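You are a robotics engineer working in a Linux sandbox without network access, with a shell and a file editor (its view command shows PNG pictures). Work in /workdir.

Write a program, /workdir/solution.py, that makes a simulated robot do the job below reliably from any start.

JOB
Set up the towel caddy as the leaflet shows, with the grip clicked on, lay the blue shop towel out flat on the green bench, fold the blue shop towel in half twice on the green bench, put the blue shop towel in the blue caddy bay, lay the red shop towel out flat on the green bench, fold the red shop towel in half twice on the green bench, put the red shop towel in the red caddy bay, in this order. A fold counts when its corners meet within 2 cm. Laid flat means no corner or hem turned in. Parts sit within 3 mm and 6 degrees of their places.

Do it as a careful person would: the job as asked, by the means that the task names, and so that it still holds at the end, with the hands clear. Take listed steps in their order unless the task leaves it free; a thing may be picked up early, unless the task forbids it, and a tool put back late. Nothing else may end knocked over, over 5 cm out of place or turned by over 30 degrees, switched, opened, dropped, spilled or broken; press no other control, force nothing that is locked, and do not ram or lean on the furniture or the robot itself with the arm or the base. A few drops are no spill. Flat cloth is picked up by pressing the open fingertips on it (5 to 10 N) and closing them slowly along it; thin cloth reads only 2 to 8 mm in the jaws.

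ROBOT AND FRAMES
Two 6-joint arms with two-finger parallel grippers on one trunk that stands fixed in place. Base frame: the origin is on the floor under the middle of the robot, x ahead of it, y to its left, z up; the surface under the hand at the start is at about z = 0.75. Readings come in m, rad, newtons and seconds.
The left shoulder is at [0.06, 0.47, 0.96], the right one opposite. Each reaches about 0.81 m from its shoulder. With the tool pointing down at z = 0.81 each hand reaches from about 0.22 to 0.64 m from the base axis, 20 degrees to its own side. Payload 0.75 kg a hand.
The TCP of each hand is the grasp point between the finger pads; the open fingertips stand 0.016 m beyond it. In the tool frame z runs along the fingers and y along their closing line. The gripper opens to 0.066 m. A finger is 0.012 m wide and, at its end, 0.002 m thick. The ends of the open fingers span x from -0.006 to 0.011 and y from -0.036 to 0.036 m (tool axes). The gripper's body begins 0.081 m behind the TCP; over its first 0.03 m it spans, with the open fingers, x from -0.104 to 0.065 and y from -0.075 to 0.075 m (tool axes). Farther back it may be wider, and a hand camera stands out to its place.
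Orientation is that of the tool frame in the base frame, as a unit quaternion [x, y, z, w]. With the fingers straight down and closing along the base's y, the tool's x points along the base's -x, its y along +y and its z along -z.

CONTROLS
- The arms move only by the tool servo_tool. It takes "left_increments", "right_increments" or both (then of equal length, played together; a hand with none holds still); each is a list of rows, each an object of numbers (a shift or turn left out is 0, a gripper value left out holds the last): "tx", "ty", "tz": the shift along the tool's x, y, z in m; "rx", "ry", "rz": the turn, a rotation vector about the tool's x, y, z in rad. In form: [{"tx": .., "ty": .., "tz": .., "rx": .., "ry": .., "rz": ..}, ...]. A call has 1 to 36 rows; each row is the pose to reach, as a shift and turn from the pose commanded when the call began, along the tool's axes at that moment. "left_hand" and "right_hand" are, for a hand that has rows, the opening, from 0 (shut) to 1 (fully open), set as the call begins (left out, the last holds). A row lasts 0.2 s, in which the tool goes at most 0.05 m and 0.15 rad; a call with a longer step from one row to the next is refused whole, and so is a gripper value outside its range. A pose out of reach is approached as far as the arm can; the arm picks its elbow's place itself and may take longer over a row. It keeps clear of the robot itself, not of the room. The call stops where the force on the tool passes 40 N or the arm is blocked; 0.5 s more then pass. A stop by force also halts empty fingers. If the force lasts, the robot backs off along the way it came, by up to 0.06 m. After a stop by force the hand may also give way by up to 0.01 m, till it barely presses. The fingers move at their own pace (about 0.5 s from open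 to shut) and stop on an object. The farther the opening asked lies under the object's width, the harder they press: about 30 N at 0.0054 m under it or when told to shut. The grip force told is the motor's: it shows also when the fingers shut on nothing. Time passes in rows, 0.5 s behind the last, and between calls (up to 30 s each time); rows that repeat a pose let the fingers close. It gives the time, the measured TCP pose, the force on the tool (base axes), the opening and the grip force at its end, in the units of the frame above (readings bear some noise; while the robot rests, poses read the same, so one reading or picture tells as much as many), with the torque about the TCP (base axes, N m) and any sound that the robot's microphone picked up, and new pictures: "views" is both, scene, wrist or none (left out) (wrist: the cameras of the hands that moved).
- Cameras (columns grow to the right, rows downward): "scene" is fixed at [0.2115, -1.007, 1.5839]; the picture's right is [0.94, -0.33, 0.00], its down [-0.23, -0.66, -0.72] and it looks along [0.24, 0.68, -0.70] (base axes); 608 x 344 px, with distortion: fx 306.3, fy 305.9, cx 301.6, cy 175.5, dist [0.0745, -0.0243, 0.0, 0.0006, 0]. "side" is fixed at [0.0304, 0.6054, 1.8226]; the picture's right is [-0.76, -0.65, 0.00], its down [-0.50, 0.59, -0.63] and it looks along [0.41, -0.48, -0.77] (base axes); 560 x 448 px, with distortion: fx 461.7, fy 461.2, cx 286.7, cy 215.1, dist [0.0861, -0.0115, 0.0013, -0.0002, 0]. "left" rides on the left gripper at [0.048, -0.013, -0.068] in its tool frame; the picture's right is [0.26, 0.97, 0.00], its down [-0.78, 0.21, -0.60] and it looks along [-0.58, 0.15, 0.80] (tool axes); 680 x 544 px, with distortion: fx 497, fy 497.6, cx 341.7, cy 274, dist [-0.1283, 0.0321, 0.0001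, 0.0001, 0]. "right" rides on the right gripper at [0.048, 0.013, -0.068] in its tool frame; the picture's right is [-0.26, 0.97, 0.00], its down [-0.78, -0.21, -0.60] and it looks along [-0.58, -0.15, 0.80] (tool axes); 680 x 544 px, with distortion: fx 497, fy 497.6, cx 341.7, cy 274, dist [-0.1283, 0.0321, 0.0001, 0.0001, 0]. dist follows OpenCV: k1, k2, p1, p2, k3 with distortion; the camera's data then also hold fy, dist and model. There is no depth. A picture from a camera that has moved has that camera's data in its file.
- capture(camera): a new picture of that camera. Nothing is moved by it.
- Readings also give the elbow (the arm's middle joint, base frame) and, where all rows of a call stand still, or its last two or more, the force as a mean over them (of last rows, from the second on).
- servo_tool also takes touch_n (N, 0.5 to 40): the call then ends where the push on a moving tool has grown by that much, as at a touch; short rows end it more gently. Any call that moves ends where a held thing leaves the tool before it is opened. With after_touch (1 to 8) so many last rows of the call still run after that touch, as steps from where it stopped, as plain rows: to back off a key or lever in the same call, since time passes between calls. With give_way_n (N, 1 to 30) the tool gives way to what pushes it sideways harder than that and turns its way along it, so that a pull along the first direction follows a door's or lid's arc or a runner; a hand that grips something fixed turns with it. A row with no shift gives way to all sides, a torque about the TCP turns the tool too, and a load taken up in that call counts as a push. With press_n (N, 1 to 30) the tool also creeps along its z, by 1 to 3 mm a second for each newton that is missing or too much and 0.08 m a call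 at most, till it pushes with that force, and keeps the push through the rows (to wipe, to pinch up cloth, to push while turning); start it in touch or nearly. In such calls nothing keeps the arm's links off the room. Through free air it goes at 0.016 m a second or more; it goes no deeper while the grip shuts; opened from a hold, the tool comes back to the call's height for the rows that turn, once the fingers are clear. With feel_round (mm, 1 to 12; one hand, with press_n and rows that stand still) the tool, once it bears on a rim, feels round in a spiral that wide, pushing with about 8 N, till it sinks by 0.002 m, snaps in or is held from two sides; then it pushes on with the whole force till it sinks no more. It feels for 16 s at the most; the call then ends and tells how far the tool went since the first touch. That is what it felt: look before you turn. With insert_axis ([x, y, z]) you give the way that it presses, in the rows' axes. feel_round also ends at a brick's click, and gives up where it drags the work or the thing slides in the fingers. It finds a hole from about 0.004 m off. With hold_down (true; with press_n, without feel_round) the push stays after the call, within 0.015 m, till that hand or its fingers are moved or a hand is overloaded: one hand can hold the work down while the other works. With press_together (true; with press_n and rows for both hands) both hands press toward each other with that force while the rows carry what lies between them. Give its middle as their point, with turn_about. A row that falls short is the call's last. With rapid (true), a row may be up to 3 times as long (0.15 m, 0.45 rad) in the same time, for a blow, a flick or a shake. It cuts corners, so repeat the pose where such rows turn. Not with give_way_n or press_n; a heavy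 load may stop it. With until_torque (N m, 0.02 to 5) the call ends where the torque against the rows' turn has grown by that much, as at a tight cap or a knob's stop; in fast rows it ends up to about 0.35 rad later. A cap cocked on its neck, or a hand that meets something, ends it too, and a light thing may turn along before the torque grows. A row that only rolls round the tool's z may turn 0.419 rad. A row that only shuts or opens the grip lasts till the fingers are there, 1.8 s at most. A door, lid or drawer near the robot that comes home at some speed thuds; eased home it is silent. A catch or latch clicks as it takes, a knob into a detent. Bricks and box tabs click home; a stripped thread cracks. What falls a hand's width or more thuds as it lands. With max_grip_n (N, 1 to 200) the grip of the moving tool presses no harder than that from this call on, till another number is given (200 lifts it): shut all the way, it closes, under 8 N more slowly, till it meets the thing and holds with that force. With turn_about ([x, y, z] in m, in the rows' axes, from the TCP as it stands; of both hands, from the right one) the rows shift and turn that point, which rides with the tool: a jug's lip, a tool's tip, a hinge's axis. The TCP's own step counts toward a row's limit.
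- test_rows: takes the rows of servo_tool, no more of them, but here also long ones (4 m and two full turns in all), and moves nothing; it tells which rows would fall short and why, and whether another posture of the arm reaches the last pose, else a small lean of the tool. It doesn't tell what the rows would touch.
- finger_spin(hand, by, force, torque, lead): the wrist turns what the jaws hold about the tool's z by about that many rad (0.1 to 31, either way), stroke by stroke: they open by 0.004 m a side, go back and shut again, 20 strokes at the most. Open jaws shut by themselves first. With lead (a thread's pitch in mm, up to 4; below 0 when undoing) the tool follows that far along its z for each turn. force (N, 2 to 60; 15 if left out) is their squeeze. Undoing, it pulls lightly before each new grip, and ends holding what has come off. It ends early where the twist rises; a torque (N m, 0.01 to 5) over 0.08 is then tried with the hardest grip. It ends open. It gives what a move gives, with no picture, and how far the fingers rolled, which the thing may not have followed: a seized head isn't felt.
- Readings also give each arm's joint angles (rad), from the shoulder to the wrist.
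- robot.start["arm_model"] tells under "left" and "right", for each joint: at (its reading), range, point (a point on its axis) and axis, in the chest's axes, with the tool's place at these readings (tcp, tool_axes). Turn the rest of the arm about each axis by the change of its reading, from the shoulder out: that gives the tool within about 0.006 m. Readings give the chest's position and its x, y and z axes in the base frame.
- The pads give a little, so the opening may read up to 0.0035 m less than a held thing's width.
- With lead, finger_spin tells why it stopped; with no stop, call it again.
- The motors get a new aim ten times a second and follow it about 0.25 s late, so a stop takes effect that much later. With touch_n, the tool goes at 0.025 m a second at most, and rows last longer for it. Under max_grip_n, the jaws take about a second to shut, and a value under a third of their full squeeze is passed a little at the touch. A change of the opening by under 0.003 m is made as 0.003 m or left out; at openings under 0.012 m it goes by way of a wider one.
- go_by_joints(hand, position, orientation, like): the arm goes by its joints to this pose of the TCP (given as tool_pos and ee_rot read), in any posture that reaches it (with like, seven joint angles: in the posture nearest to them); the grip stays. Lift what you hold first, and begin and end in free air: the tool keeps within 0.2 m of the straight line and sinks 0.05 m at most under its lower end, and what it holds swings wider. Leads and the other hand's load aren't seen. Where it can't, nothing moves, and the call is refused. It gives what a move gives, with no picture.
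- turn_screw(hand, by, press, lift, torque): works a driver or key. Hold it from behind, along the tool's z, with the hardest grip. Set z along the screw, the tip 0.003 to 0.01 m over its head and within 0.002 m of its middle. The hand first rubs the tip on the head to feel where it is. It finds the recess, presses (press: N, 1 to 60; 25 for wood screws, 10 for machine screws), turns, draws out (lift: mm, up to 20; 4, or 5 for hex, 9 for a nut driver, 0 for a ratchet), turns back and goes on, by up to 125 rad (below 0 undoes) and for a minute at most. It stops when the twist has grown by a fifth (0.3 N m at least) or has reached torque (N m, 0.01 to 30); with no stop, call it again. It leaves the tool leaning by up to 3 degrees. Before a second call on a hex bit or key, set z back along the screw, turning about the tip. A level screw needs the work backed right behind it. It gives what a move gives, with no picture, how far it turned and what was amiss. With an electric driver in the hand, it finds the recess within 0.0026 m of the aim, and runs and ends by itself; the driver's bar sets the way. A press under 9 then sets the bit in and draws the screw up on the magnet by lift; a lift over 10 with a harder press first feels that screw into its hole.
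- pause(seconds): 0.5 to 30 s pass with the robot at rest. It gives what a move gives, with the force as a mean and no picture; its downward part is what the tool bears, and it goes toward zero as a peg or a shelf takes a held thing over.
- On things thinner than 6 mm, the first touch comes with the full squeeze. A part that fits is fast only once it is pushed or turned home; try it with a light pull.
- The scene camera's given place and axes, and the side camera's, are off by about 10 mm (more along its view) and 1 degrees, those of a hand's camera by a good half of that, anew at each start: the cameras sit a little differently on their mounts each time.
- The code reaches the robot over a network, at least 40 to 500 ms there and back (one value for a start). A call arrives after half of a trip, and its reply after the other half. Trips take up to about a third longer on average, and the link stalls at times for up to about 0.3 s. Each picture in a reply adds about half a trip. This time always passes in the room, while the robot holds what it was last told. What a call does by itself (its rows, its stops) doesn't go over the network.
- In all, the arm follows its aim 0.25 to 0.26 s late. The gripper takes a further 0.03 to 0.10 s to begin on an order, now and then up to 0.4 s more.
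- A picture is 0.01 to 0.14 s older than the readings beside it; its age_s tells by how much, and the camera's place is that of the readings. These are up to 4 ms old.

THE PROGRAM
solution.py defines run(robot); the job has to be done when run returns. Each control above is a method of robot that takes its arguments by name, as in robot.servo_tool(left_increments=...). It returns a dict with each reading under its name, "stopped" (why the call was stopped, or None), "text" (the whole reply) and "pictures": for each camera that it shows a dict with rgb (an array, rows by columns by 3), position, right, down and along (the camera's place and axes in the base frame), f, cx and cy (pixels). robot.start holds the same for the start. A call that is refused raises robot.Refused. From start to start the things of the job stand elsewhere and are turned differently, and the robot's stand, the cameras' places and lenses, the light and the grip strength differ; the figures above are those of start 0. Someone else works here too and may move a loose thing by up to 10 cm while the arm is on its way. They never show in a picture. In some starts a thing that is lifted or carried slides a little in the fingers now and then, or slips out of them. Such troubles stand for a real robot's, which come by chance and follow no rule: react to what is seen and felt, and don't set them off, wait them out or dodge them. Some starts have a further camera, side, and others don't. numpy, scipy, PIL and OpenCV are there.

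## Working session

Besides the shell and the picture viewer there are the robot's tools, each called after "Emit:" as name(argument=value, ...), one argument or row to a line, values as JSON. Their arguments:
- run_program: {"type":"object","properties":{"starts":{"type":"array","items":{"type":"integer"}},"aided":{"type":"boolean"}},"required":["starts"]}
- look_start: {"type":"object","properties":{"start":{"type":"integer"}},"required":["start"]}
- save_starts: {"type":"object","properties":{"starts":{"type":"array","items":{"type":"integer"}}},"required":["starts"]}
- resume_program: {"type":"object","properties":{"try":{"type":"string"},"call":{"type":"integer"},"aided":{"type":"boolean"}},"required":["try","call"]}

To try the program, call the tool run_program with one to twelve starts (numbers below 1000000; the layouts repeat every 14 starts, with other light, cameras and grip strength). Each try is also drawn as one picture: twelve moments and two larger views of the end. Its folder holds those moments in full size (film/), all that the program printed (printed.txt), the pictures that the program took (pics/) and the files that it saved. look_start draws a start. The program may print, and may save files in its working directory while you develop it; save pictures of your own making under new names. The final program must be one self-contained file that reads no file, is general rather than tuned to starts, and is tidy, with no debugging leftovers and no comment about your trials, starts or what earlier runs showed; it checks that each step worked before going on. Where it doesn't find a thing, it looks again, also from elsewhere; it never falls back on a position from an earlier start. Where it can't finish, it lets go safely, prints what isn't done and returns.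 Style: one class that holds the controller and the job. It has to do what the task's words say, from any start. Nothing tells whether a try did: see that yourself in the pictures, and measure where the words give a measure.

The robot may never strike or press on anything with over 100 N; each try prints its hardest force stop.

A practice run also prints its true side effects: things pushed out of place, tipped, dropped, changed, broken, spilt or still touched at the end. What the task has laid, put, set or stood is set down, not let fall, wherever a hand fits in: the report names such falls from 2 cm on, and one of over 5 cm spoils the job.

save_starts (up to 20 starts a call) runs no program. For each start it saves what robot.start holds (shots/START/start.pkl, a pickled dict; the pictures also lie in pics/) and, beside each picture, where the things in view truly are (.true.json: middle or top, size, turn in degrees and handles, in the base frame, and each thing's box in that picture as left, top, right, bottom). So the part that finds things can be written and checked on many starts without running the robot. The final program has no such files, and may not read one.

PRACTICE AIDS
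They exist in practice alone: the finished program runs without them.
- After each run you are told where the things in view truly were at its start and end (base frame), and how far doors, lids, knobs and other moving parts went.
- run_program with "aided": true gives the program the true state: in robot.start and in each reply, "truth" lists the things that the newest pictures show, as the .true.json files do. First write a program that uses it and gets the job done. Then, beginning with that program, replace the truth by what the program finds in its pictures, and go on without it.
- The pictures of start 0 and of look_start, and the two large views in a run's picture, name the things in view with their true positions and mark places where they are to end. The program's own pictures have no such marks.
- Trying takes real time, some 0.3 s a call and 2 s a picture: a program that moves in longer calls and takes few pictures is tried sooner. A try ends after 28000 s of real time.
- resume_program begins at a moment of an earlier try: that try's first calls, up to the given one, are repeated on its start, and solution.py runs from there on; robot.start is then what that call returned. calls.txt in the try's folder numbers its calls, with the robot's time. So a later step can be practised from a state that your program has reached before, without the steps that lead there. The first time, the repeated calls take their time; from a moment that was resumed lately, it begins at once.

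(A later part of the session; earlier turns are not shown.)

```bash
cd /workdir && cat devrun.py && cat solution.py
```

```text
import sys,pickle,time,os; sys.path.insert(0,'/workdir')
from job import *
del run
import job
np.set_printoptions(linewidth=200,suppress=True,precision=4,legacy='1.25')
r=np.radians
SKIP=('left_','right_','chest','time_s','stops so','left joints allow','right joints allow')
class Counting:
    """robot proxy that counts calls"""
    def __init__(s,robot,n=0): s._r=robot; s.n=n; s.start=robot.start; s.Refused=robot.Refused; s.truth=None; s.t=0
    def __getattr__(s,k):
        f=getattr(s._r,k)
        def g(*a,**kw):
            s.n+=1; o=f(*a,**kw)
            if o.get('truth'): s.truth=o['truth']
            s.t=o.get('time_s',s.t)
            odd=[l[:400] for l in o.get('text','').split('\n') if l and not l.startswith(SKIP)]
            if odd and k not in ('capture','test_rows'): print(f'[{s.n}] TEXT',odd,file=open('log.txt','a'))
            return o
        return g
def tidy(x):
    if isinstance(x,np.ndarray): return tidy(x.tolist())
    if isinstance(x,(list,tuple)): return [tidy(y) for y in x]
    if isinstance(x,dict): return {k:tidy(y) for k,y in x.items()}
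    if isinstance(x,(float,np.floating)): return float(f'{x:.3g}') if abs(x)<1 and abs(x)>=5e-4 else round(float(x),1)
    return x
class Dev(TowelJob):
    def log(s,*a):
        with open('log.txt','a') as f: print(f'[{s.robot.n} {s.robot.t:.0f}s]',*map(tidy,a),file=f)
    def save(s,name):
        d={k:v for k,v in s.__dict__.items() if k not in ('robot','state')}
        pickle.dump((d,s.robot.n),open(name+'.pkl','wb')); s.log('saved',name,'call',s.robot.n)
    @classmethod
    def load(c,robot,f):
        d,n=pickle.load(open(f,'rb')); s=c.__new__(c); s.chance=np.random.default_rng(0); s.__dict__.update(d); s.robot=Counting(robot,n); s.state=robot.start; return s
    def follow(s,paths,*a,**k):
        o=super().follow(paths,*a,**k)
        m={h:gap(p[-1],s.pose(h)) for h,p in paths.items()}
        if o or any(np.abs(x[:3]).max()>.005 for x in m.values()): s.log('MISS',o,{h:(x[:3]*1000).round().tolist() for h,x in m.items()})
        return o
    def rel(s,pose):
        p=compose(invert(s.caddy),pose); return (p[0]*1000).round(1).tolist(),np.degrees(turn_of(p[1])).round(1).tolist()
    def txt(s): return txt(s)
    def seen(s,towel,views):
        t=s.robot.truth and s.true(towel.colour+' shop towel'); q=s.quad_of(towel)
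        s.log('SEEN',towel.colour,'area',towel.area/SIDE**2,'sides',(q.sides*1000).round().astype(int),'blur',q.blurs.round(1),'doubt',[round(c.doubt,1) for c in s.corners_of(towel)[:5]],
              'TRUE',t and ((np.array(t['own_corners'])*1000-[0,0,750]).round().astype(int),t['lies_open']))
        cv2.imwrite(f'o_{s.robot.n:03d}.png',draw_towel(s,towel,views,t)); return towel
    def mark(s,part): s.save(getattr(part,'name',part).replace(' ','_'))
    def look(s,hand):
        v=super().look(hand); os.makedirs('views',exist_ok=True)
        pickle.dump((strip(v),s.caddy,getattr(s,'held',None),s.robot.truth),open(f'views/{s.robot.n:03d}.pkl','wb')); return v
    def true(s,name):
        T=s.robot.truth; T=T['things'] if isinstance(T,dict) else T
        for t in T:
            if t['name']==name: return t
import traceback
def guarded(f):
    def run(robot):
        try: f(robot)
        except Exception:
            open('log.txt','a').write(traceback.format_exc()); print('FAILED see log')
    return run
def tw(s,c='blue',cam='side'):
    o=s.robot.capture(camera=cam); t=s.true(c+' shop towel')
    s.log(c,t and (t['own_corners'],t['lies_open'],t['top_z'])); return t
def tip_pose(point,R,h=0.0):
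    return (at(point,h)-R@[0.0039,0,0.0155],R)
def pinch(s,grips,opening=0.5,force=7,**kw):
    s.move({h:(p[0]+0.03*UP,p[1]) for h,p in grips.items()},grip={h:opening for h in grips})
    paths={h:[(p[0]+z*UP,p[1]) for z in (0.018,0.008,0.002,0,0,0,0)] for h,p in grips.items()}
    s.follow(paths,forces={h:np.outer([0,0,0,.4,.8,1,1],-force*UP) for h in grips})
    for h in grips: s.log(h,'pressed',gap(grips[h],s.pose(h))*1000,s.state[h+'_contact_force'])
    s.hold(list(grips),1,grip={h:0 for h in grips},**kw)
    for h in grips: s.log(h,'shut',gap(grips[h],s.pose(h))*1000,s.width(h),s.state[h+'_gripper_force'])
def ortho(views,centre,half=0.24,step=0.0008,h=0.001):
    G=grid(np.array(centre[:2])-half,np.array(centre[:2])+half,step,h); acc=0; w=0
    for v in views:
        px=pixels_of(v,G); m=(sample(v.masks['seen'],px)>0.99)*(1.0 if v is views[0] else 1e-3)+1e-7; acc=acc+sample(v.rgb,px)*m[...,None]; w=w+m
    return np.ascontiguousarray(np.clip(acc/w[...,None],0,255).astype(np.uint8)[::-1,::-1,::-1])
def snap(s,hand,centre,c='blue',d=0.42,half=0.24,two=False):
    centre=at(centre,0); V=[]
    for spin in (3,-1.5 if hand=='right' else 1.5)[:1+two]:
        s.jump(hand,s.vantage(hand,centre,d,(0,0),spin)); V.append(s.look(hand))
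    step=half/300; im=ortho(V,centre,half,step); t=s.robot.truth and s.true(c+' shop towel')
    if t:
        s.log(c,t['own_corners'],t['lies_open'],t['top_z'])
        for k,p in enumerate(t['own_corners']):
            u=(int((centre[1]+half-p[1])/step),int((centre[0]+half-p[0])/step)); cv2.circle(im,u,3,(0,255,255),1); cv2.putText(im,str(k),(u[0]+6,u[1]),0,0.4,(0,255,255))
    cv2.imwrite(f'o_{s.robot.n:03d}.png',im); return t
def corners(s,c='blue'):
    C=np.array(s.true(c+' shop towel')['own_corners']); C[:,2]=.75; return C
def two(x,z,half,yc=0.0,lean=0,pitch=10):
    """both hands holding a hem along y, closing along x; lean>0: fingers point to +x. x,z are of the fingertips"""
    out={}
    for h,sd in (('left',1),('right',-1)):
        R=turn([0,-r(lean),0])@hand_down(-sd*np.pi/2,r(pitch)); out[h]=tip_pose([x,yc+sd*half],R,z)
    return out
def seq(*L): return {h:[l[h] for l in L] for h in L[0]}
def hemgrips(A,B,inward,inset=0.016,w=0.03,out=0.004,pitch=10):
    """A left corner, B right corner"""
    G={}; e=unit(B-A); n=np.cross(UP,e); n*=np.sign(n@inward)
    for h,P,d in (('left',A,e),('right',B,-e)):
        G[h]=tip_pose(P+d*inset+n*(w/2-out),hand_down(bearing(d),r(pitch)))
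    return G
def scoop(s,h,edge_pt,n,R0,w=0.036,out=0.008,tilt=0,force=4,steps=4,still=1.0,log=True):
    """edge_pt on the hem, n inward. R0 vertical hand with tool y along +-n. tilt>0: fingers point inward."""
    R=turn(np.cross(n,UP)*r(tilt))@R0; y=R[:,1]*np.sign(R[:,1]@n)
    def at_width(wk):
        outer=at(edge_pt,0)+n*(-out+(w-wk)*(0.5+0.5*still)*np.cos(r(tilt)))
        return (outer+y*wk/2-R@[.0039,0,.0155]+UP*.002*np.sin(r(tilt)),R)
    P=at_width(w); s.jump(h,(P[0]+.08*UP,R)); s.move({h:(P[0]+0.03*UP,R)},grip={h:w/JAW})
    s.follow({h:[(P[0]+z*UP,R) for z in (0.018,0.008,0.002,0,0,0)]},forces={h:np.outer([0,0,0,.4,.8,1],-force*UP)})
    s.log('pressed',gap(P,s.pose(h))[:3]*1000)
    if log: s.look(h)
    for wk in np.linspace(w,0.006,steps+1)[1:]:
        P=at_width(wk); s.follow({h:[P]},forces={h:-force*UP},grip={h:wk/JAW if wk>.0061 else 0},max_grip_n=30)
        if log and wk<w*.6 and wk>.0061: s.look(h)
    s.log('shut',gap(P,s.pose(h))[:3]*1000,s.width(h),s.state[h+'_gripper_force'])
    if log: s.look(h)
    return P
def tip_of(P): return P[0]+P[1]@[.0039,0,.0155]
def arc(P,d,D,lean=0,end=.008,pitch=0):
    out=[]
    for f,hh in ((.1,.11),(.3,.29),(.5,.40),(.7,.31),(.87,.16),(.97,.05),(1,0)):
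        R=turn(np.cross(UP,d)*r(lean)*max(0,2*f-1))@P[1]@turn([0,-r(pitch)*min(1,2*f),0])
        out.append(tip_pose(tip_of(P)+d*D*f,R,hh*D+end*f))
    return out
def aim(s,hand,target,d,az,tilt,spin0=None):
    """tool pose whose camera looks at target from distance d, looking toward bearing az, tilt from vertical"""
    arm=s.arms[hand]; best=None
    for spin in sorted(np.arange(-3.1,3.15,.15),key=lambda a:abs(wrap(a-(spin0 or 0)))):
        R=turn(-tilt*heading(az+np.pi/2))@turn([0,0,az+spin+np.pi/2])@np.diag([1.,-1,-1])
        P=compose((target-d*R[:,2],R),invert(arm.mount)); q=s.posture(hand,P,.1)
        body=P[0]+np.array(list(itertools.product((-.105,.07),(-.075,.075),(-.081,-.14))))@P[1].T
        tips=P[0]+np.array([[0,.036,.016],[0,-.036,.016]])@P[1].T
        if q is not None and s.clear_of_room(P) and body[:,2].min()>.835 and tips[:,2].min()>.80 and P[0][0]>.2: return P
def strip(v):
    import copy; w=copy.copy(v); w.rgb=np.clip(v.rgb,0,255).astype(np.uint8); w.masks={'seen':v.masks['seen']>0}; return w
def txt(s): return [l[:200] for l in s.state['text'].split('\n') if l and not l.startswith(SKIP)]
def cp(s,u,v,z,yaw=0,pitch=0):
    R=hand_down(r(yaw),r(pitch)); return compose(s.caddy,(np.array([u,v,z])/1000-R@[.0039,0,.0155],R))
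def where(s,h='right'): return (tip_of(compose(invert(s.caddy),s.pose(h)))*1000).round(1)
def tr(s,*names):
    s.robot.capture(camera='side')
    for n in names:
        t=s.true(n); c=s.true('towel caddy'); s.log(n,t and ((np.array(t['centre'])-[*c['centre'][:2],.75])@turn([0,0,r(c['yaw']+90)])*1000,t['yaw']-c['yaw'],t['tilt'],t['foot_top_z']),c['centre'],c['yaw'])
X=np.array([1.,0,0]); Y=np.array([0,1.,0])
def pat(s,h,p,force=8,yaw=0,pitch=0,z=.002):
    P=tip_pose(p,hand_down(r(yaw),r(pitch)),z)
    s.jump(h,raised(P,.07)); s.move({h:raised(P,.03)},grip={h:0})
    s.follow({h:[raised(P,z) for z in (.018,.008,.002,0,0,0,0)]},forces={h:np.outer([0,0,0,.4,.8,1,1],-force*UP)})
    s.log('pat',gap(P,s.pose(h))[:3]*1000); s.move({h:raised(P,.07)})
def cs(s,c='blue'):
    t=tw(s,c); C=np.array(t['own_corners']); return C
def slide(s,h,p0,yaw0,p1,yaw1,force=3,n=14,opening=1.0,z=.002):
    P=tip_pose(p0,hand_down(r(yaw0)),z); Q=tip_pose(p1,hand_down(r(yaw1)),z)
    s.jump(h,raised(P,.07)); s.move({h:raised(P,.03)},grip={h:opening})
    s.follow({h:[raised(P,z) for z in (.018,.008,.002,0,0)]},forces={h:np.outer([0,0,0,.5,1],-force*UP)})
    s.log('down',gap(P,s.pose(h))[:3]*1000)
    s.follow({h:[blend(P,Q,k/n) for k in range(1,n+1)]+[Q]},forces={h:-force*UP})
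    s.log('slid',gap(Q,s.pose(h))*1000); s.move({h:raised(Q,.07)})
def low(point,R,h=0.0):
    """tool pose with the fingertips' middle over point and their lowest corner at height h"""
    P=tip_pose(point,R,h); return raised(P,.005*abs(R[2,0]))
def scoop2(s,G,n,w=0.036,out=0.008,tilt=4,force=4,steps=4,jump=True):
    """G: hand -> (point on hem, R0)"""
    def at_width(h,wk):
        R=turn(np.cross(n,UP)*r(tilt))@G[h][1]
        return low(G[h][0]+n*(-out+w-wk/2),R,wk/2*np.sin(r(tilt)))
    P={h:at_width(h,w) for h in G}
    if jump:
        for h in G: s.jump(h,nudge(P[h],np.r_[0,.03*(1 if h=='left' else -1),.08,0,0,0]))
    s.move({h:raised(P[h],.03) for h in G},grip={h:w/JAW for h in G})
    s.follow({h:[raised(P[h],z) for z in (0.018,0.008,0.002,0,0,0)] for h in G},forces={h:np.outer([0,0,0,.4,.8,1],-force*UP) for h in G})
    s.log('pressed',[gap(P[h],s.pose(h))[:3]*1000 for h in G])
    for wk in np.linspace(w,0.006,steps+1)[1:]:
        P={h:at_width(h,wk) for h in G}; s.follow({h:[P[h]] for h in G},forces={h:-force*UP for h in G},grip={h:wk/JAW if wk>.0061 else 0 for h in G},max_grip_n=30)
    s.hold(list(G),2)
    s.log('shut',[(gap(P[h],s.pose(h))[:3]*1000,s.width(h)) for h in G])
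    return P
def arc2(P,T,lean=20,end=.008,shape=((.1,.11),(.3,.29),(.5,.40),(.7,.31),(.87,.16),(.97,.05),(1,0))):
    a=tip_of(P); d=np.r_[(T-a)[:2],0]; D=np.linalg.norm(d)
    return [low(a+d*f,turn(np.cross(UP,d/D)*r(lean)*max(0,2*f-1))@P[1],hh*D+end*f) for f,hh in shape]
def views3(s,c=(.41,-.02),d=.42):
    V=[]
    for h,L in (('left',(((-.3,.5),2.0),((-.35,-.45),0.5))),('right',(((-.3,-.5),-2.0),))):
        for slant,spin in L:
            P=s.vantage(h,at(c,0),d,slant,spin)
            s.log(h,slant,spin,P is not None and (compose(P,s.arms[h].mount)[0]))
            if P is not None and s.try_jump(h,P): V.append(s.look(h))
        s.park(h)
    return V
def views3(s,c=(.41,-.02),d=.43,h='left',park=True):
    V=[]
    for slant,spin in (((.3,.6),2.5),((-.6,.25),-1.0),((-.1,-.45),1.5)):
        P=s.vantage(h,at(c,0),d,slant,spin)
        s.log(h,slant,spin,P is not None and (compose(P,s.arms[h].mount)[0]-at(c,0)))
        if P is not None and s.try_jump(h,P): V.append(s.look(h))
    if park: s.park(h)
    step=.25/300; im=ortho(V,at(c,0),.25,step); t=tw(s)
    cv2.imwrite(f'o_{s.robot.n:03d}.png',im)
    return V,t
def cpinch(s,G,w=.026,inset=.018,pitch=15,force=6):
    """G: hand->(corner, inward angle)"""
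    P={h:low(np.array([*c[:2],0])+inset*heading(a),hand_down(a,r(pitch))) for h,(c,a) in G.items()}
    for h in P: s.jump(h,raised(P[h],.09))
    pinch(s,P,w/JAW,force=force,max_grip_n=30)
    return P
def both(x,z,half,yaw,pitch=10,yc=-.02):
    return {h:tip_pose([x,yc+sd*half],hand_down(-sd*r(yaw),r(pitch)),z) for h,sd in (('left',1),('right',-1))}

def draw_towel(s,towel,views,t=None,half=.2):
    c=towel.centre; step=half/200; im=ortho(views[::-1],c,half,step); im=np.clip(im*1.25,0,255).astype(np.uint8)
    uv=lambda p:(int(round((c[1]+half-p[1])/step-1)),int(round((c[0]+half-p[0])/step-1)))
    cols=cv2.applyColorMap(np.clip(towel.blur/7*255,0,255).astype(np.uint8)[:,None],cv2.COLORMAP_JET)[:,0]
    for p,q in list(zip(towel.outline,cols))[::5]: cv2.circle(im,uv(p),0,q.tolist(),-1)
    for k in s.corners_of(towel)[:5]:
        if k.doubt<5: u=uv(k.point); cv2.putText(im,f'{k.doubt:.1f}',(u[0]+4,u[1]+14),0,.4,(255,255,255))
    for k,p in enumerate(t['own_corners'] if t else []):
        u=uv(p); cv2.circle(im,u,3,(0,255,255),1); cv2.putText(im,str(k),(u[0]+5,u[1]-3),0,0.35,(0,255,255))
    cv2.putText(im,f'{c[0]:.2f},{c[1]:.2f}'+(f' {t["lies_open"]}' if t else ''),(5,392),0,.4,(255,255,255))
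    return im
def tc(s,c='blue',tag=''):
    s.robot.capture(camera='side' if 'side' in s.robot.start.get('pictures',{'side':1}) or True else 'scene'); t=s.true(c+' shop towel')
    s.log('TRUE',tag,t and ((np.array(t['own_corners'])*1000-[0,0,750]).round().astype(int),t['lies_open'],t['top_z'])); return t and np.array(t['own_corners'])
def iron(s,grips,inside=.036,reach=.058,tilt=-.03,force=3,steps=5,jump=False):
    def poses(w): return {h:s.hem_pose(g,inside-w/2,w/2*np.sin(abs(tilt)),tilt) for h,g in grips.items()}
    P=poses(.004)
    if jump:
        mid=np.mean([p[0] for p in P.values()],0)
        for h,p in P.items(): s.jump(h,(p[0]+.09*UP+.03*unit(p[0]-mid),p[1]))
    s.move({h:raised(p,.04) for h,p in P.items()},grip=dict.fromkeys(P,0.0))
    s.touch_down(P,force)
    for w in np.linspace(.004,reach,steps+1)[1:]:
        s.follow({h:[p] for h,p in poses(w).items()},forces=dict.fromkeys(P,-force*UP),grip=dict.fromkeys(P,w/JAW))
    s.hold(list(P),1)
    s.log('ironed',[(gap(poses(reach)[h],s.pose(h))[:3]*1000,s.width(h)) for h in P])
    s.move({h:s.pose(h)[0]+.08*UP for h in P},speed=.15)
def midpinch(s,towel,spots,pitch,bite=.030,force=7):
    P={h:fingertips_over(p,hand_down(bearing(a),pitch),.001) for h,(p,a) in spots.items()}
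    s.approach(towel,P,bite/JAW); s.touch_down(P,force)
    s.hold(list(P),2,grip=dict.fromkeys(P,0.0),max_grip_n=30)
    s.log('pinched',[(gap(P[h],s.pose(h))[:3]*1000,s.width(h)) for h in P]); return P
DRAPE=[(0.0,.150),(.04,.135),(.09,.11),(.14,.07),(.19,.03),(.23,.006)]
def drape(s,P,start,way,half=None,shape=DRAPE,c='blue'):
    """P poses; start: middle point where the lay begins; way: unit direction"""
    mid=np.mean([fingertips_of(p) for p in P.values()],0)
    def at_(pt,z): return {h:fingertips_over(at(pt,0)+fingertips_of(p)-mid,p[1],z) for h,p in P.items()}
    s.carry(seq(at_(mid,.06),at_(mid,shape[0][1]),at_(start,shape[0][1])),.12); s.hold(list(P),2); tc(s,c,'hanging')
    s.carry(seq(*[at_(np.array(start)+d*np.array(way),z) for d,z in shape[1:]]),.12); tc(s,c,'laid')
    s.log('width',[s.width(h) for h in P]); s.let_go(list(P)); tc(s,c,'released')
def prep(s):
    n=unit([1,1,0])
    g=SimpleNamespace(point=at((.293,-.134),0),inward=n,along=np.cross(UP,n),pitch=0.0)
    s.park('left')
    iron(s,{'right':g},inside=.045,reach=.064,tilt=-.015,jump=True); s.hold(['right'],grip={'right':1.0})
    towel=s.find_towel('blue',WORK)
    C=s.quad_of(towel).corners; o=np.argsort(C[:,0]); near=C[o[:2]]; far=C[o[2:]]; near=near[np.argsort(-near[:,1])]; far=far[np.argsort(-far[:,1])]
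    M=near+unit(far-near)*.137; e=unit(M[1]-M[0])
    P=midpinch(s,towel,{'left':(M[0]+.02*e,e),'right':(M[1]-.02*e,-e)},.2)
    drape(s,P,(.50,-.02),(-1,0),shape=[(0.0,.150),(.035,.135),(.08,.11),(.125,.07),(.17,.03),(.21,.006)])
    towel=s.find_towel('blue',(.36,-.02)); s.mark('fold1'); return towel
def quad4(s,towel):
    C=s.quad_of(towel).corners; o=np.argsort(C[:,0]); near=C[o[:2]]; far=C[o[2:]]; return near[np.argsort(-near[:,1])],far[np.argsort(-far[:,1])]
def iron2(s,pair,centre,turnby=.6):
    G={}
    for h,p,q in zip(HANDS,pair,pair[::-1]):
        e=unit(q-p); n=np.cross(UP,e); n*=np.sign(n@(centre-p)); inward=unit(n*np.cos(turnby)+e*np.sin(turnby)); along=unit(e-(e@inward)*inward)
        G[h]=SimpleNamespace(point=p+.003*along,inward=inward,along=along,pitch=0.1 if p[0]<.45 else .35)
    iron(s,G,inside=.048,reach=.064,tilt=-.015,jump=True); s.hold(HANDS,grip=dict.fromkeys(HANDS,1.0))
SHALLOW=[(0.0,.142),(.02,.127),(.07,.115),(.12,.10),(.165,.075),(.21,.04),(.245,.006)]
def drape2(s,P,start,way,lean,shape,c='blue'):
    mid=np.mean([fingertips_of(p) for p in P.values()],0); T=turn(lean*np.cross(UP,[*way,0]))
    def at_(pt,z,R): return {h:fingertips_over(at(pt,0)+fingertips_of(p)-mid,R@p[1],z) for h,p in P.items()}
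    I=np.eye(3)
    s.carry(seq(at_(mid,.06,I),at_(mid,shape[0][1],I),at_(start,shape[0][1],T)),.12); s.hold(list(P),2); tc(s,c,'hanging')
    s.carry(seq(*[at_(np.array(start)+d*np.array(way),z,T) for d,z in shape[1:]]),.12); tc(s,c,'laid')
    s.log('width',[s.width(h) for h in P],[s.joints(h) for h in P])
    s.follow({h:[s.arms[h].goal]*3 for h in P},grip=dict.fromkeys(P,.25))
    s.move({h:[s.pose(h)[0]-.05*s.pose(h)[1][:,2],s.pose(h)[0]-.05*s.pose(h)[1][:,2]+.06*UP] for h in P},speed=.12)
    s.hold(list(P),grip=dict.fromkeys(P,1.0)); tc(s,c,'released')
def axis_of(s,towel):
    C=s.quad_of(towel).corners; d=np.roll(C,-1,0)-C; k=np.argmax(np.abs(d[:,1])); a=unit(d[k]-d[k-2]); a=np.cross(a,UP); return C.mean(0),a*np.sign(a[0])
def stow2(s,towel,c='blue',force=7):
    m,a=axis_of(s,towel); s.survey(BAY_VIEWS[c][:1])
    P=midpinch(s,towel,{'right':(at(m,.004),a)},0,bite=.066,force=force); tc(s,c,'pinched'); s.look('right')
    B=lambda z:compose(s.caddy,fingertips_at((LABELS[c],0,z),hand_down(0.0)))
    s.carry({'right':[raised(P['right'],.11),B(.115)]},.1); tc(s,c,'over bay'); s.look('right'); s.log(s.width('right'))
    s.move({'right':B(.04)},.08); s.touch_down({'right':B(.011)},3); tc(s,c,'down')
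    for w in (.3,.55,.8,1): s.follow({'right':[B(.011)]},forces={'right':-3*UP},grip={'right':w})
    s.hold(['right'],1); tc(s,c,'spread')
    s.move({'right':B(.12)},.1); s.log('stowed',s.is_stowed(c))
import sys; sys.path.insert(0,'/workdir')
from devrun import *
@guarded
def run(robot):
    s=Dev.load(robot,'/workdir/runs/034_start0/blue_204.pkl')
    towel=s.find_towel('blue',WORK); near,far=quad4(s,towel); s.park('left')
    iron2(s,near,towel.centre); tc(s,tag='ironed')
    towel=s.find_towel('blue',WORK); near,far=quad4(s,towel)
    M=near+unit(far-near)*.138; e=unit(M[1]-M[0])
    P=midpinch(s,towel,{'left':(M[0]+.02*e,e),'right':(M[1]-.02*e,-e)},.35)
    drape2(s,P,(.515,-.01),(-1,0),0,SHALLOW)
    towel=s.find_towel('blue',(.33,-.01)); s.mark('fold1')
    m,a=axis_of(s,towel)
    P=midpinch(s,towel,{'right':(m+.01*a,a)},0,bite=.066,force=8); tc(s,tag='pinched')
    drape2(s,P,(.38,.08),(0,-1),.65,[(0,.135),(.02,.118),(.06,.105),(.10,.088),(.14,.06),(.175,.03),(.205,.009)])
    towel=s.find_towel('blue',(.38,-.09)); s.mark('fold2')
    stow2(s,towel); s.mark('stowed')
    towel=s.find_towel('red'); towel=s.spread(towel,0); s.mark('red1')
```

```bash
cd /workdir && cat src/p3_vision.py src/p4_calib.py
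```

```text
    # ---------------------------------------------------------------------- vision

    @staticmethod
    def read_camera(picture):
        axes = np.array([picture["right"], picture["down"], picture["along"]]).T
        return np.array(picture["position"]), Rotation.from_matrix(axes).as_matrix()

    @staticmethod
    def white_balance(rgb):
        """Channel gains that give the bench its standard colour and brightness."""
        a, b, light = chroma(rgb, 2)
        bench = (light > 55) & (a > -0.34) & (a < 0.12) & (b > -0.45) & (b < -0.06) & (a + b < -0.22)
        if bench.sum() < 3000:
            return np.ones(3, np.float32)
        gains = np.exp([-0.13 - np.median(a[bench]), 0, -0.25 - np.median(b[bench])])
        return (gains * 120 / np.median(rgb[..., 1][bench])).astype(np.float32)

    @staticmethod
    def classify(rgb):
        """A mask for each kind of colour, and for what may lie beside each colour of part."""
        a, b, light = chroma(rgb)
        lit = light > 30
        masks = dict(red=(a > 0.55) & (a + b > 0.2) & lit, blue=(b > 0.06) & (a < -0.08) & (b - a > 0.2) & (b > -0.35 * a) & lit,
                     wood=(a > 0.1) & (b < -0.33) & (a + b < 0) & lit, light=light > 70,
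                     dark=(light < 62) & (np.abs(a - 0.02) < 0.22) & (np.abs(b + 0.1) < 0.24),
                     green=(a < 0) & (a + b < -0.18) & (b < 0.1) & (light > 18))
        masks["brown"] = (a > 0.33) & (a + b < 0) & ~masks["red"]
        masks["grey"] = ((np.abs(a - 0.03) < 0.17) & (b > -0.36) & (b < 0.14) & (a + b > -0.25) & (light < 125)
                         | (light < 46) & (np.abs(a) < 0.3))
        masks.update({"not " + part.colour: ~masks[part.colour] & ~masks["dark"] for part in PARTS})
        return {kind: mask * np.uint8(255) for kind, mask in masks.items()}

    def make_view(self, hand, picture):
        """A hand camera's picture with its calibrated pose and its colour masks."""
        arm = self.arms[hand]
        tool = compose(arm.base, compose(self.read_camera(picture), invert(arm.read_mount)))
        motors = self.inverse(hand, tool, self.joints(hand) - arm.offset)[0]
        rgb = picture["rgb"] * arm.gains
        lens = np.array([[picture["f"], 0, picture["cx"]], [0, picture.get("fy", picture["f"]), picture["cy"]],
                         [0, 0, 1]])
        dist = np.array(picture.get("dist", [0.0] * 5))
        masks = self.classify(rgb)
        masks["seen"] = 255 - self.finger_shadow(lens, dist, arm.mount, self.width(hand), rgb.shape[:2])
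        return self.update(SimpleNamespace(hand=hand, motors=motors, width=self.width(hand), lens=lens, dist=dist,
                                           rgb=np.clip(cv2.GaussianBlur(rgb, (0, 0), 0.6) + 0.5, 0, 255).astype(np.uint8),
                                           masks=masks))

    @staticmethod
    def finger_shadow(lens, dist, mount, width, shape):
        """The pixels that the hand's own fingers hide."""
        mask = np.zeros(shape, np.uint8)
        for side in (-1, 1):
            outline = [(x, side * (width / 2 + y), z) for z, xs, ys in (
                (0.017, (-0.002, 0.0095), (-0.001, 0.003)), (-0.03, (-0.019, 0.019), (-0.001, 0.024)),
                (-0.055, (-0.028, 0.022), (-0.001, 0.034))) for x in xs for y in ys]
            edges = np.concatenate([np.linspace(a, b, 6) for a, b in itertools.combinations(outline, 2)])
            pixels = project(SimpleNamespace(lens=lens, dist=dist), mount, edges)
            cv2.fillConvexPoly(mask, cv2.convexHull(np.clip(pixels, -3000, 3000).astype(np.int32)), 255)
        return mask

    def look(self, hand):
        return self.make_view(hand, self.robot.capture(camera=hand)["pictures"][hand])

    def vantage(self, hand, target, distance, slant):
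        """A reachable pose whose camera looks at the target, or None.

        slant is the camera's wished offset from above the target, as a share of its height.
        """
        arm = self.arms[hand]
        wished, easy = -unit([*slant, 1]), unit(target - at((0.34, 0.6 * arm.points[1][1]), 0.3))
        for share in np.linspace(0, 1, 11):
            along, options = unit(wished + share * (easy - wished)), []
            for spin in np.arange(-3, 3.1, 0.3):
                right = unit(np.cross(heading(spin), along))
                rotation = np.array([right, np.cross(along, right), along]).T
                pose = compose((target - distance * along, rotation), invert(arm.mount))
                q = self.posture(hand, pose, 0.15) if self.clear_of_room(pose) and pose[0][0] > 0.2 else None
                if q is not None and abs(q[5]) < 2.6 and abs(q[3]) < 1.3:
                    options.append((abs(q[3]) + 0.3 * abs(q[5]), pose))
            if options:
                return min(options, key=lambda option: option[0])[1]
        return None

    @staticmethod
    def clear_of_room(pose):
        """Whether the gripper's body and camera keep off the bench, the leaflet and the side table."""
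        x, y, z = np.vstack([body_of(pose), fingertips_of(pose)]).T
        return not ((z[:8] < BENCH_Z + 0.012).any() or (x > 0.8).any() or (y < -0.63).any()
                    or ((x > 0.64 + 0.45 * (z - BENCH_Z)) & (y < -0.15) & (z < 1.04)).any())

    @staticmethod
    def trace(view, camera, line, reach):
        """Seeks a model edge across its projection. Returns its points, their pixels and normals."""
        pixels = project(view, camera, line.points)
        tangent = unit(project(view, camera, line.points + 1e-3 * line.tangent) - pixels)
        normal = tangent[:, ::-1] * [-1, 1]
        normal *= np.sign(((project(view, camera, line.points + 1e-3 * line.outward) - pixels)
                           * normal).sum(1))[:, None]
        steps = np.arange(-reach - 5, reach + 5.1, 0.5)
        across = pixels[:, None] + normal[:, None] * steps[:, None]
        count, rows = len(steps) - 20, np.arange(len(pixels))
        inside, outside = (sample(view.masks[kind], across) for kind in (line.inside, line.outside))
        colour = sample(view.rgb, across)
        contrast = np.linalg.norm(colour[:, 12:12 + count] - colour[:, 8:8 + count], axis=2)
        fits = np.minimum(np.mean([inside[:, k:k + count] for k in range(1, 7)], 0),
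                          np.mean([outside[:, k:k + count] for k in range(14, 20)], 0)) > 0.75
        if line.inside == line.outside:
            fits &= contrast > 6
        best = np.argmax(fits * contrast * (1 - 0.5 * np.abs(steps[10:-10]) / reach), 1)
        found = fits[rows, best] & ((line.points - camera[0]) @ camera[1][:, 2] > 0.03)
        window = colour[rows[:, None], best[:, None] + np.arange(4, 17)]
        window = window - window[:, :2].mean(1, keepdims=True)
        change = window[:, -2:].mean(1, keepdims=True)
        share = np.clip((window * change).sum(2) / ((change * change).sum(2) + 1e-6), 0, 1)
        shift = steps[best + 10] + (6.5 - share.sum(1)) / 2
        return line.points[found], (pixels + normal * shift[:, None])[found], normal[found]

    def fit_model(self, view, thing, model, reaches, spread):
        """Fits a thing's world pose to the edges in a view.

        model gives the edges seen from a point in the thing's frame; spread says how far each of the
        six freedoms (in the thing's frame) may differ from the guess.
        """
        prior = np.diag(1 / np.square(spread))
        step, camera = np.zeros(6), compose(invert(thing), view.camera)

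        def seen_from(step):
            return compose(invert((step[:3], turn(step[3:]))), camera)

        for reach in reaches:
            traced = [self.trace(view, seen_from(step), line, reach) for line in model(seen_from(step)[0])]
            points, pixels, normals = map(np.concatenate, zip(*traced))
            if len(points) < 10:
                return None

            def misses(step):
                return ((project(view, seen_from(step), points) - pixels) * normals).sum(1)

            for scale in np.maximum(reach / np.array([2, 4, 8, 8]), 0.6):
                miss = misses(step)
                slopes = np.array([misses(step + 1e-5 * axis) - miss for axis in np.eye(6)]).T / 1e-5
                weighted = slopes.T / (1 + (miss / scale) ** 2) / max(scale, 1) ** 2
                step = step - np.linalg.solve(weighted @ slopes + prior, weighted @ miss + prior @ step)
        camera, good = seen_from(step), np.abs(misses(step)) < 1.2
        slopes = np.array([((project(view, nudge(camera, 1e-5 * axis), points) - project(view, camera, points))
                            * normals).sum(1)[good] for axis in np.eye(6)]) / 1e-5
        return SimpleNamespace(pose=compose(thing, (step[:3], turn(step[3:]))), camera=camera, view=view,
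                               support=int(good.sum()), traced=len(points), information=slopes @ slopes.T)

    @staticmethod
    def caddy_edges(eye):
        """The floor labels and the caddy's outline against the bench."""
        lines = []
        for colour, middle in LABELS.items():
            for side in (-1, 1):
                u, v = middle + side * 0.025, side * 0.055
                lines.append(edge((u, -0.055, 0.0067), (u, 0.055, 0.0067), (side, 0, 0), colour, "wood"))
                lines.append(edge((middle - 0.025, v, 0.0067), (middle + 0.025, v, 0.0067), (0, side, 0),
                                  colour, "wood", 0.003))
        for side in (-1, 1):
            v, z = side * CADDY_V, RIM * (side * eye[1] < CADDY_V)
            lines.append(edge((-CADDY_U, v, z), (CADDY_U, v, z), (0, side, 1 if z else -1), "wood", "green", 0.006))
            for end in (-1, 1):
                u, z = end * CADDY_U, RIM * (end * eye[0] < CADDY_U)
                lines.append(edge((u, side * 0.035, z), (u, v, z), (end, 0, 1 if z else -1), "wood", "green"))
        return lines

    @staticmethod
    def part_edges(part, eye, any_colour=False):
        """The part's silhouette, seen from a point in its frame."""
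        ring = np.array([(0, v, z) for v, z in part.outline] + [(0, -v, z) for v, z in part.outline[::-1]])
        normals = unit(np.cross(np.roll(ring, -1, 0) - ring, [1, 0, 0]))
        facing = ((eye - ring) * normals).sum(1) > 0
        half, corners, lines = np.array([part.thick / 2, 0, 0]), [], []
        for k, (start, end) in enumerate(zip(ring, np.roll(ring, -1, 0))):
            corners += [(start + side * half, end + side * half, normals[k] + [side, 0, 0]) for side in (-1, 1)
                        if facing[k] != (side * eye[0] > half[0])]
            if facing[k] != facing[k - 1]:
                corners.append((start - half, start + half, normals[k] + normals[k - 1]))
        for start, end, outward in corners:
            along = unit(end - start)
            grazing = unit(np.cross(along, start - eye))
            shift = part.rounded * (grazing * np.sign(grazing @ outward) - outward)
            lines.append(edge(start + shift + part.rounded * along, end + shift - part.rounded * along, outward,
                              *(("seen", "seen") if any_colour else (part.colour, "not " + part.colour)), 0.002))
        return lines

    @staticmethod
    def finger_edges(width):
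        """The outline of the fingers' ends, in the tool frame."""
        lines = []
        for side in (-1, 1):
            front, back = (np.array([x, side * (width / 2 - 0.0002), 0.0154]) for x in (-0.0011, 0.0088))
            heel = back + [0, side * 0.0018, 0]
            lines += [edge(front, back + [0, side * 0.0002, 0.0003], (0, 0, 1), "dark", "light", 0.0008),
                      edge(front, front + [-0.0126, side * 0.0035, -0.035], (-1, 0, 0), "dark", "light", 0.002),
                      edge(heel, heel + [0.004, side * 0.0087, -0.02], (0.3, side * 0.3, 1), "dark", "light", 0.0015)]
        return lines

    # ----------------------------------------------------------------- calibration

    def park(self, hand):
        if np.linalg.norm(self.pose(hand)[0] - PARKED[hand]) > 0.02:
            self.jump(hand, (np.array(PARKED[hand]), hand_down(0.0)))

    @staticmethod
    def search_caddy(view):
        """The rough pose that best matches the caddy's colours, anywhere on the bench."""
        step, points = 0.006, grid((0.0, -0.9), (1.0, 0.7), 0.006, 0.02)
        pixels = pixels_of(view, points)
        maps = {kind: sample(view.masks[kind], pixels) for kind in ("wood", "green", "red", "blue")}
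        maps["tray"] = maps["wood"] - maps["green"]
        x, y = np.mgrid[-44:45, -44:45] * step
        best = (-np.inf,)
        for yaw in np.arange(-3.1, 3.2, 0.07):
            u, v = x * np.cos(yaw) + y * np.sin(yaw), y * np.cos(yaw) - x * np.sin(yaw)
            beyond = np.maximum(np.abs(u) - CADDY_U, np.abs(v) - CADDY_V)
            kernels = {"tray": 2.0 * (beyond < 0) - (beyond < 0.03)}
            kernels.update({colour: 2.0 * (np.abs(u - middle) < 0.025) * (np.abs(v) < 0.055)
                            for colour, middle in LABELS.items()})
            score = sum(cv2.filter2D(maps[kind], -1, kernel) for kind, kernel in kernels.items())
            best = max(best, (float(score.max()), int(score.argmax()), yaw))
        return at(points.reshape(-1, 3)[best[1]], 0), turn([0, 0, best[2]])

    def sight_caddy(self, view, guess, doubt=0.025):
        """The best fit of the caddy's edges near a guessed pose, or None."""
        starts = [compose(guess, (doubt * np.array([u, v, 0]), np.eye(3)))
                  for u, v in ((0, 0), (1, 0), (-1, 0), (0, 1), (0, -1))[:5 if doubt else 1]]
        fits = [self.fit_model(view, start, self.caddy_edges, (30, 16, 8, 4, 3)[0 if doubt else 2:],
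                               [0.03] * 3 + [0.1] * 3) for start in starts]
        return max((fit for fit in fits if fit and fit.support > 70), key=lambda fit: fit.support, default=None)

    def sight_fingers(self, view):
        """The camera's pose in the tool frame, from the fingers' outline. None if that is unclear."""
        fit = self.fit_model(view, view.tool, lambda eye: self.finger_edges(view.width), (80, 50, 30, 16, 8, 4, 3),
                             [0.01] * 3 + [0.02] * 3)
        return fit if fit and fit.support > max(50, 0.85 * fit.traced) else None

    def solve_calibration(self, sights, finger_sights):
        """Joint offsets, camera mounts, shoulder poses and the caddy's place that explain the fits.

        Returns each sight's misfit in standard deviations.
        """
        def whitener(fit, floor):
            covariance = 0.15 * np.linalg.inv(fit.information + np.eye(6)) + np.diag(np.repeat(floor, 3) ** 2)
            return np.linalg.cholesky(np.linalg.inv(covariance)).T

        def misfits(x):
            for arm, own in zip(self.arms.values(), (x[:17], x[17:34])):
                tilt = turn([own[15], own[16], 0])
                arm.offset, arm.mount, arm.lost = own[:6], nudge(arm.read_mount, own[6:12]), True
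                arm.base = (own[12:15] + arm.points[1] - tilt @ arm.points[1], tilt)
            self.caddy = (at(guess[0][:2] + x[34:36], 0), turn([0, 0, bearing(guess[1][:, 0]) + x[36]]))
            rows = []
            for fit, weight in zip(sights + finger_sights, weights):
                arm = self.arms[fit.view.hand]
                camera = arm.mount
                if len(rows) < len(sights):
                    tool = self.forward(fit.view.hand, fit.view.motors + arm.offset)[0]
                    camera = compose(invert(self.caddy), compose(tool, camera))
                rows.append(weight @ gap(fit.camera, camera))
            return np.r_[np.concatenate(rows), x / spread]

        guess = sights[0].pose
        weights = [whitener(fit, (0.0003, 0.001)) for fit in sights]
        weights += [whitener(fit, (0.0002, 0.002)) for fit in finger_sights]
        spread = np.r_[np.tile(CALIBRATION_SPREAD, 2), 0.05, 0.05, 0.2]
        x = least_squares(misfits, np.zeros(37), x_scale=spread, max_nfev=6).x
        x = least_squares(misfits, x, x_scale=spread, loss="soft_l1", f_scale=3, max_nfev=8).x
        return np.sqrt((misfits(x)[:6 * len(sights)].reshape(-1, 6) ** 2).mean(1))

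    def find_caddy(self):
        """Looks over the bench from high up till the caddy shows."""
        for x, y, yaw in ((0.30, -0.38, 0), (0.32, -0.25, -30), (0.36, -0.42, 40), (0.30, -0.15, 30)):
            self.jump("right", (np.array([x, y, 1.08]), hand_down(np.radians(yaw), np.radians(-25))))
            view = self.look("right")
            sight = self.sight_caddy(view, self.search_caddy(view))
            if sight and sight.support > 180:
                return sight
        raise JobError("the caddy is not to be seen")

    def update(self, view):
        """The view with its poses brought up to the present calibration."""
        arm = self.arms[view.hand]
        view.tool = self.forward(view.hand, view.motors + arm.offset)[0]
        view.camera = compose(view.tool, arm.mount)
        return view

    def calibrate(self):
        """Learns where hands and cameras truly are, from many views of the caddy."""
        self.park("left")
        for _ in range(3):
            sights, fingers = [self.find_caddy()], []
            views, self.caddy = [sights[0].view], sights[0].pose
            for hand, rows in CADDY_VIEWS.items():
                for row in rows:
                    if self.try_jump(hand, (at(self.caddy[0], 0) + row[:3], hand_down(*np.radians(row[3:])))):
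                        views.append(self.look(hand))
                        sights += filter(None, [self.sight_caddy(views[-1], self.caddy)])
                        fingers += filter(None, [self.sight_fingers(views[-1])])
                        misfit = self.solve_calibration(sights, fingers)
                        if misfit.max() > 5:
                            sights.pop(int(np.argmax(misfit)))
                            self.solve_calibration(sights, fingers)
                self.park(hand)
            sights = list(filter(None, [self.sight_caddy(self.update(view), self.caddy, 0) for view in views]))
            misfit = self.solve_calibration(sights, fingers)
            hands = [fit.view.hand for fit, miss in zip(sights, misfit) if miss < 3.5]
            self.log("calibration", len(views), [fit.support for fit in sights], len(fingers), misfit)
            if all(hands.count(hand) > 3 and any(fit.view.hand == hand for fit in fingers) for hand in HANDS) \
                    and len(hands) > 0.75 * len(views):
                return
        raise JobError("the hands could not be calibrated")
```

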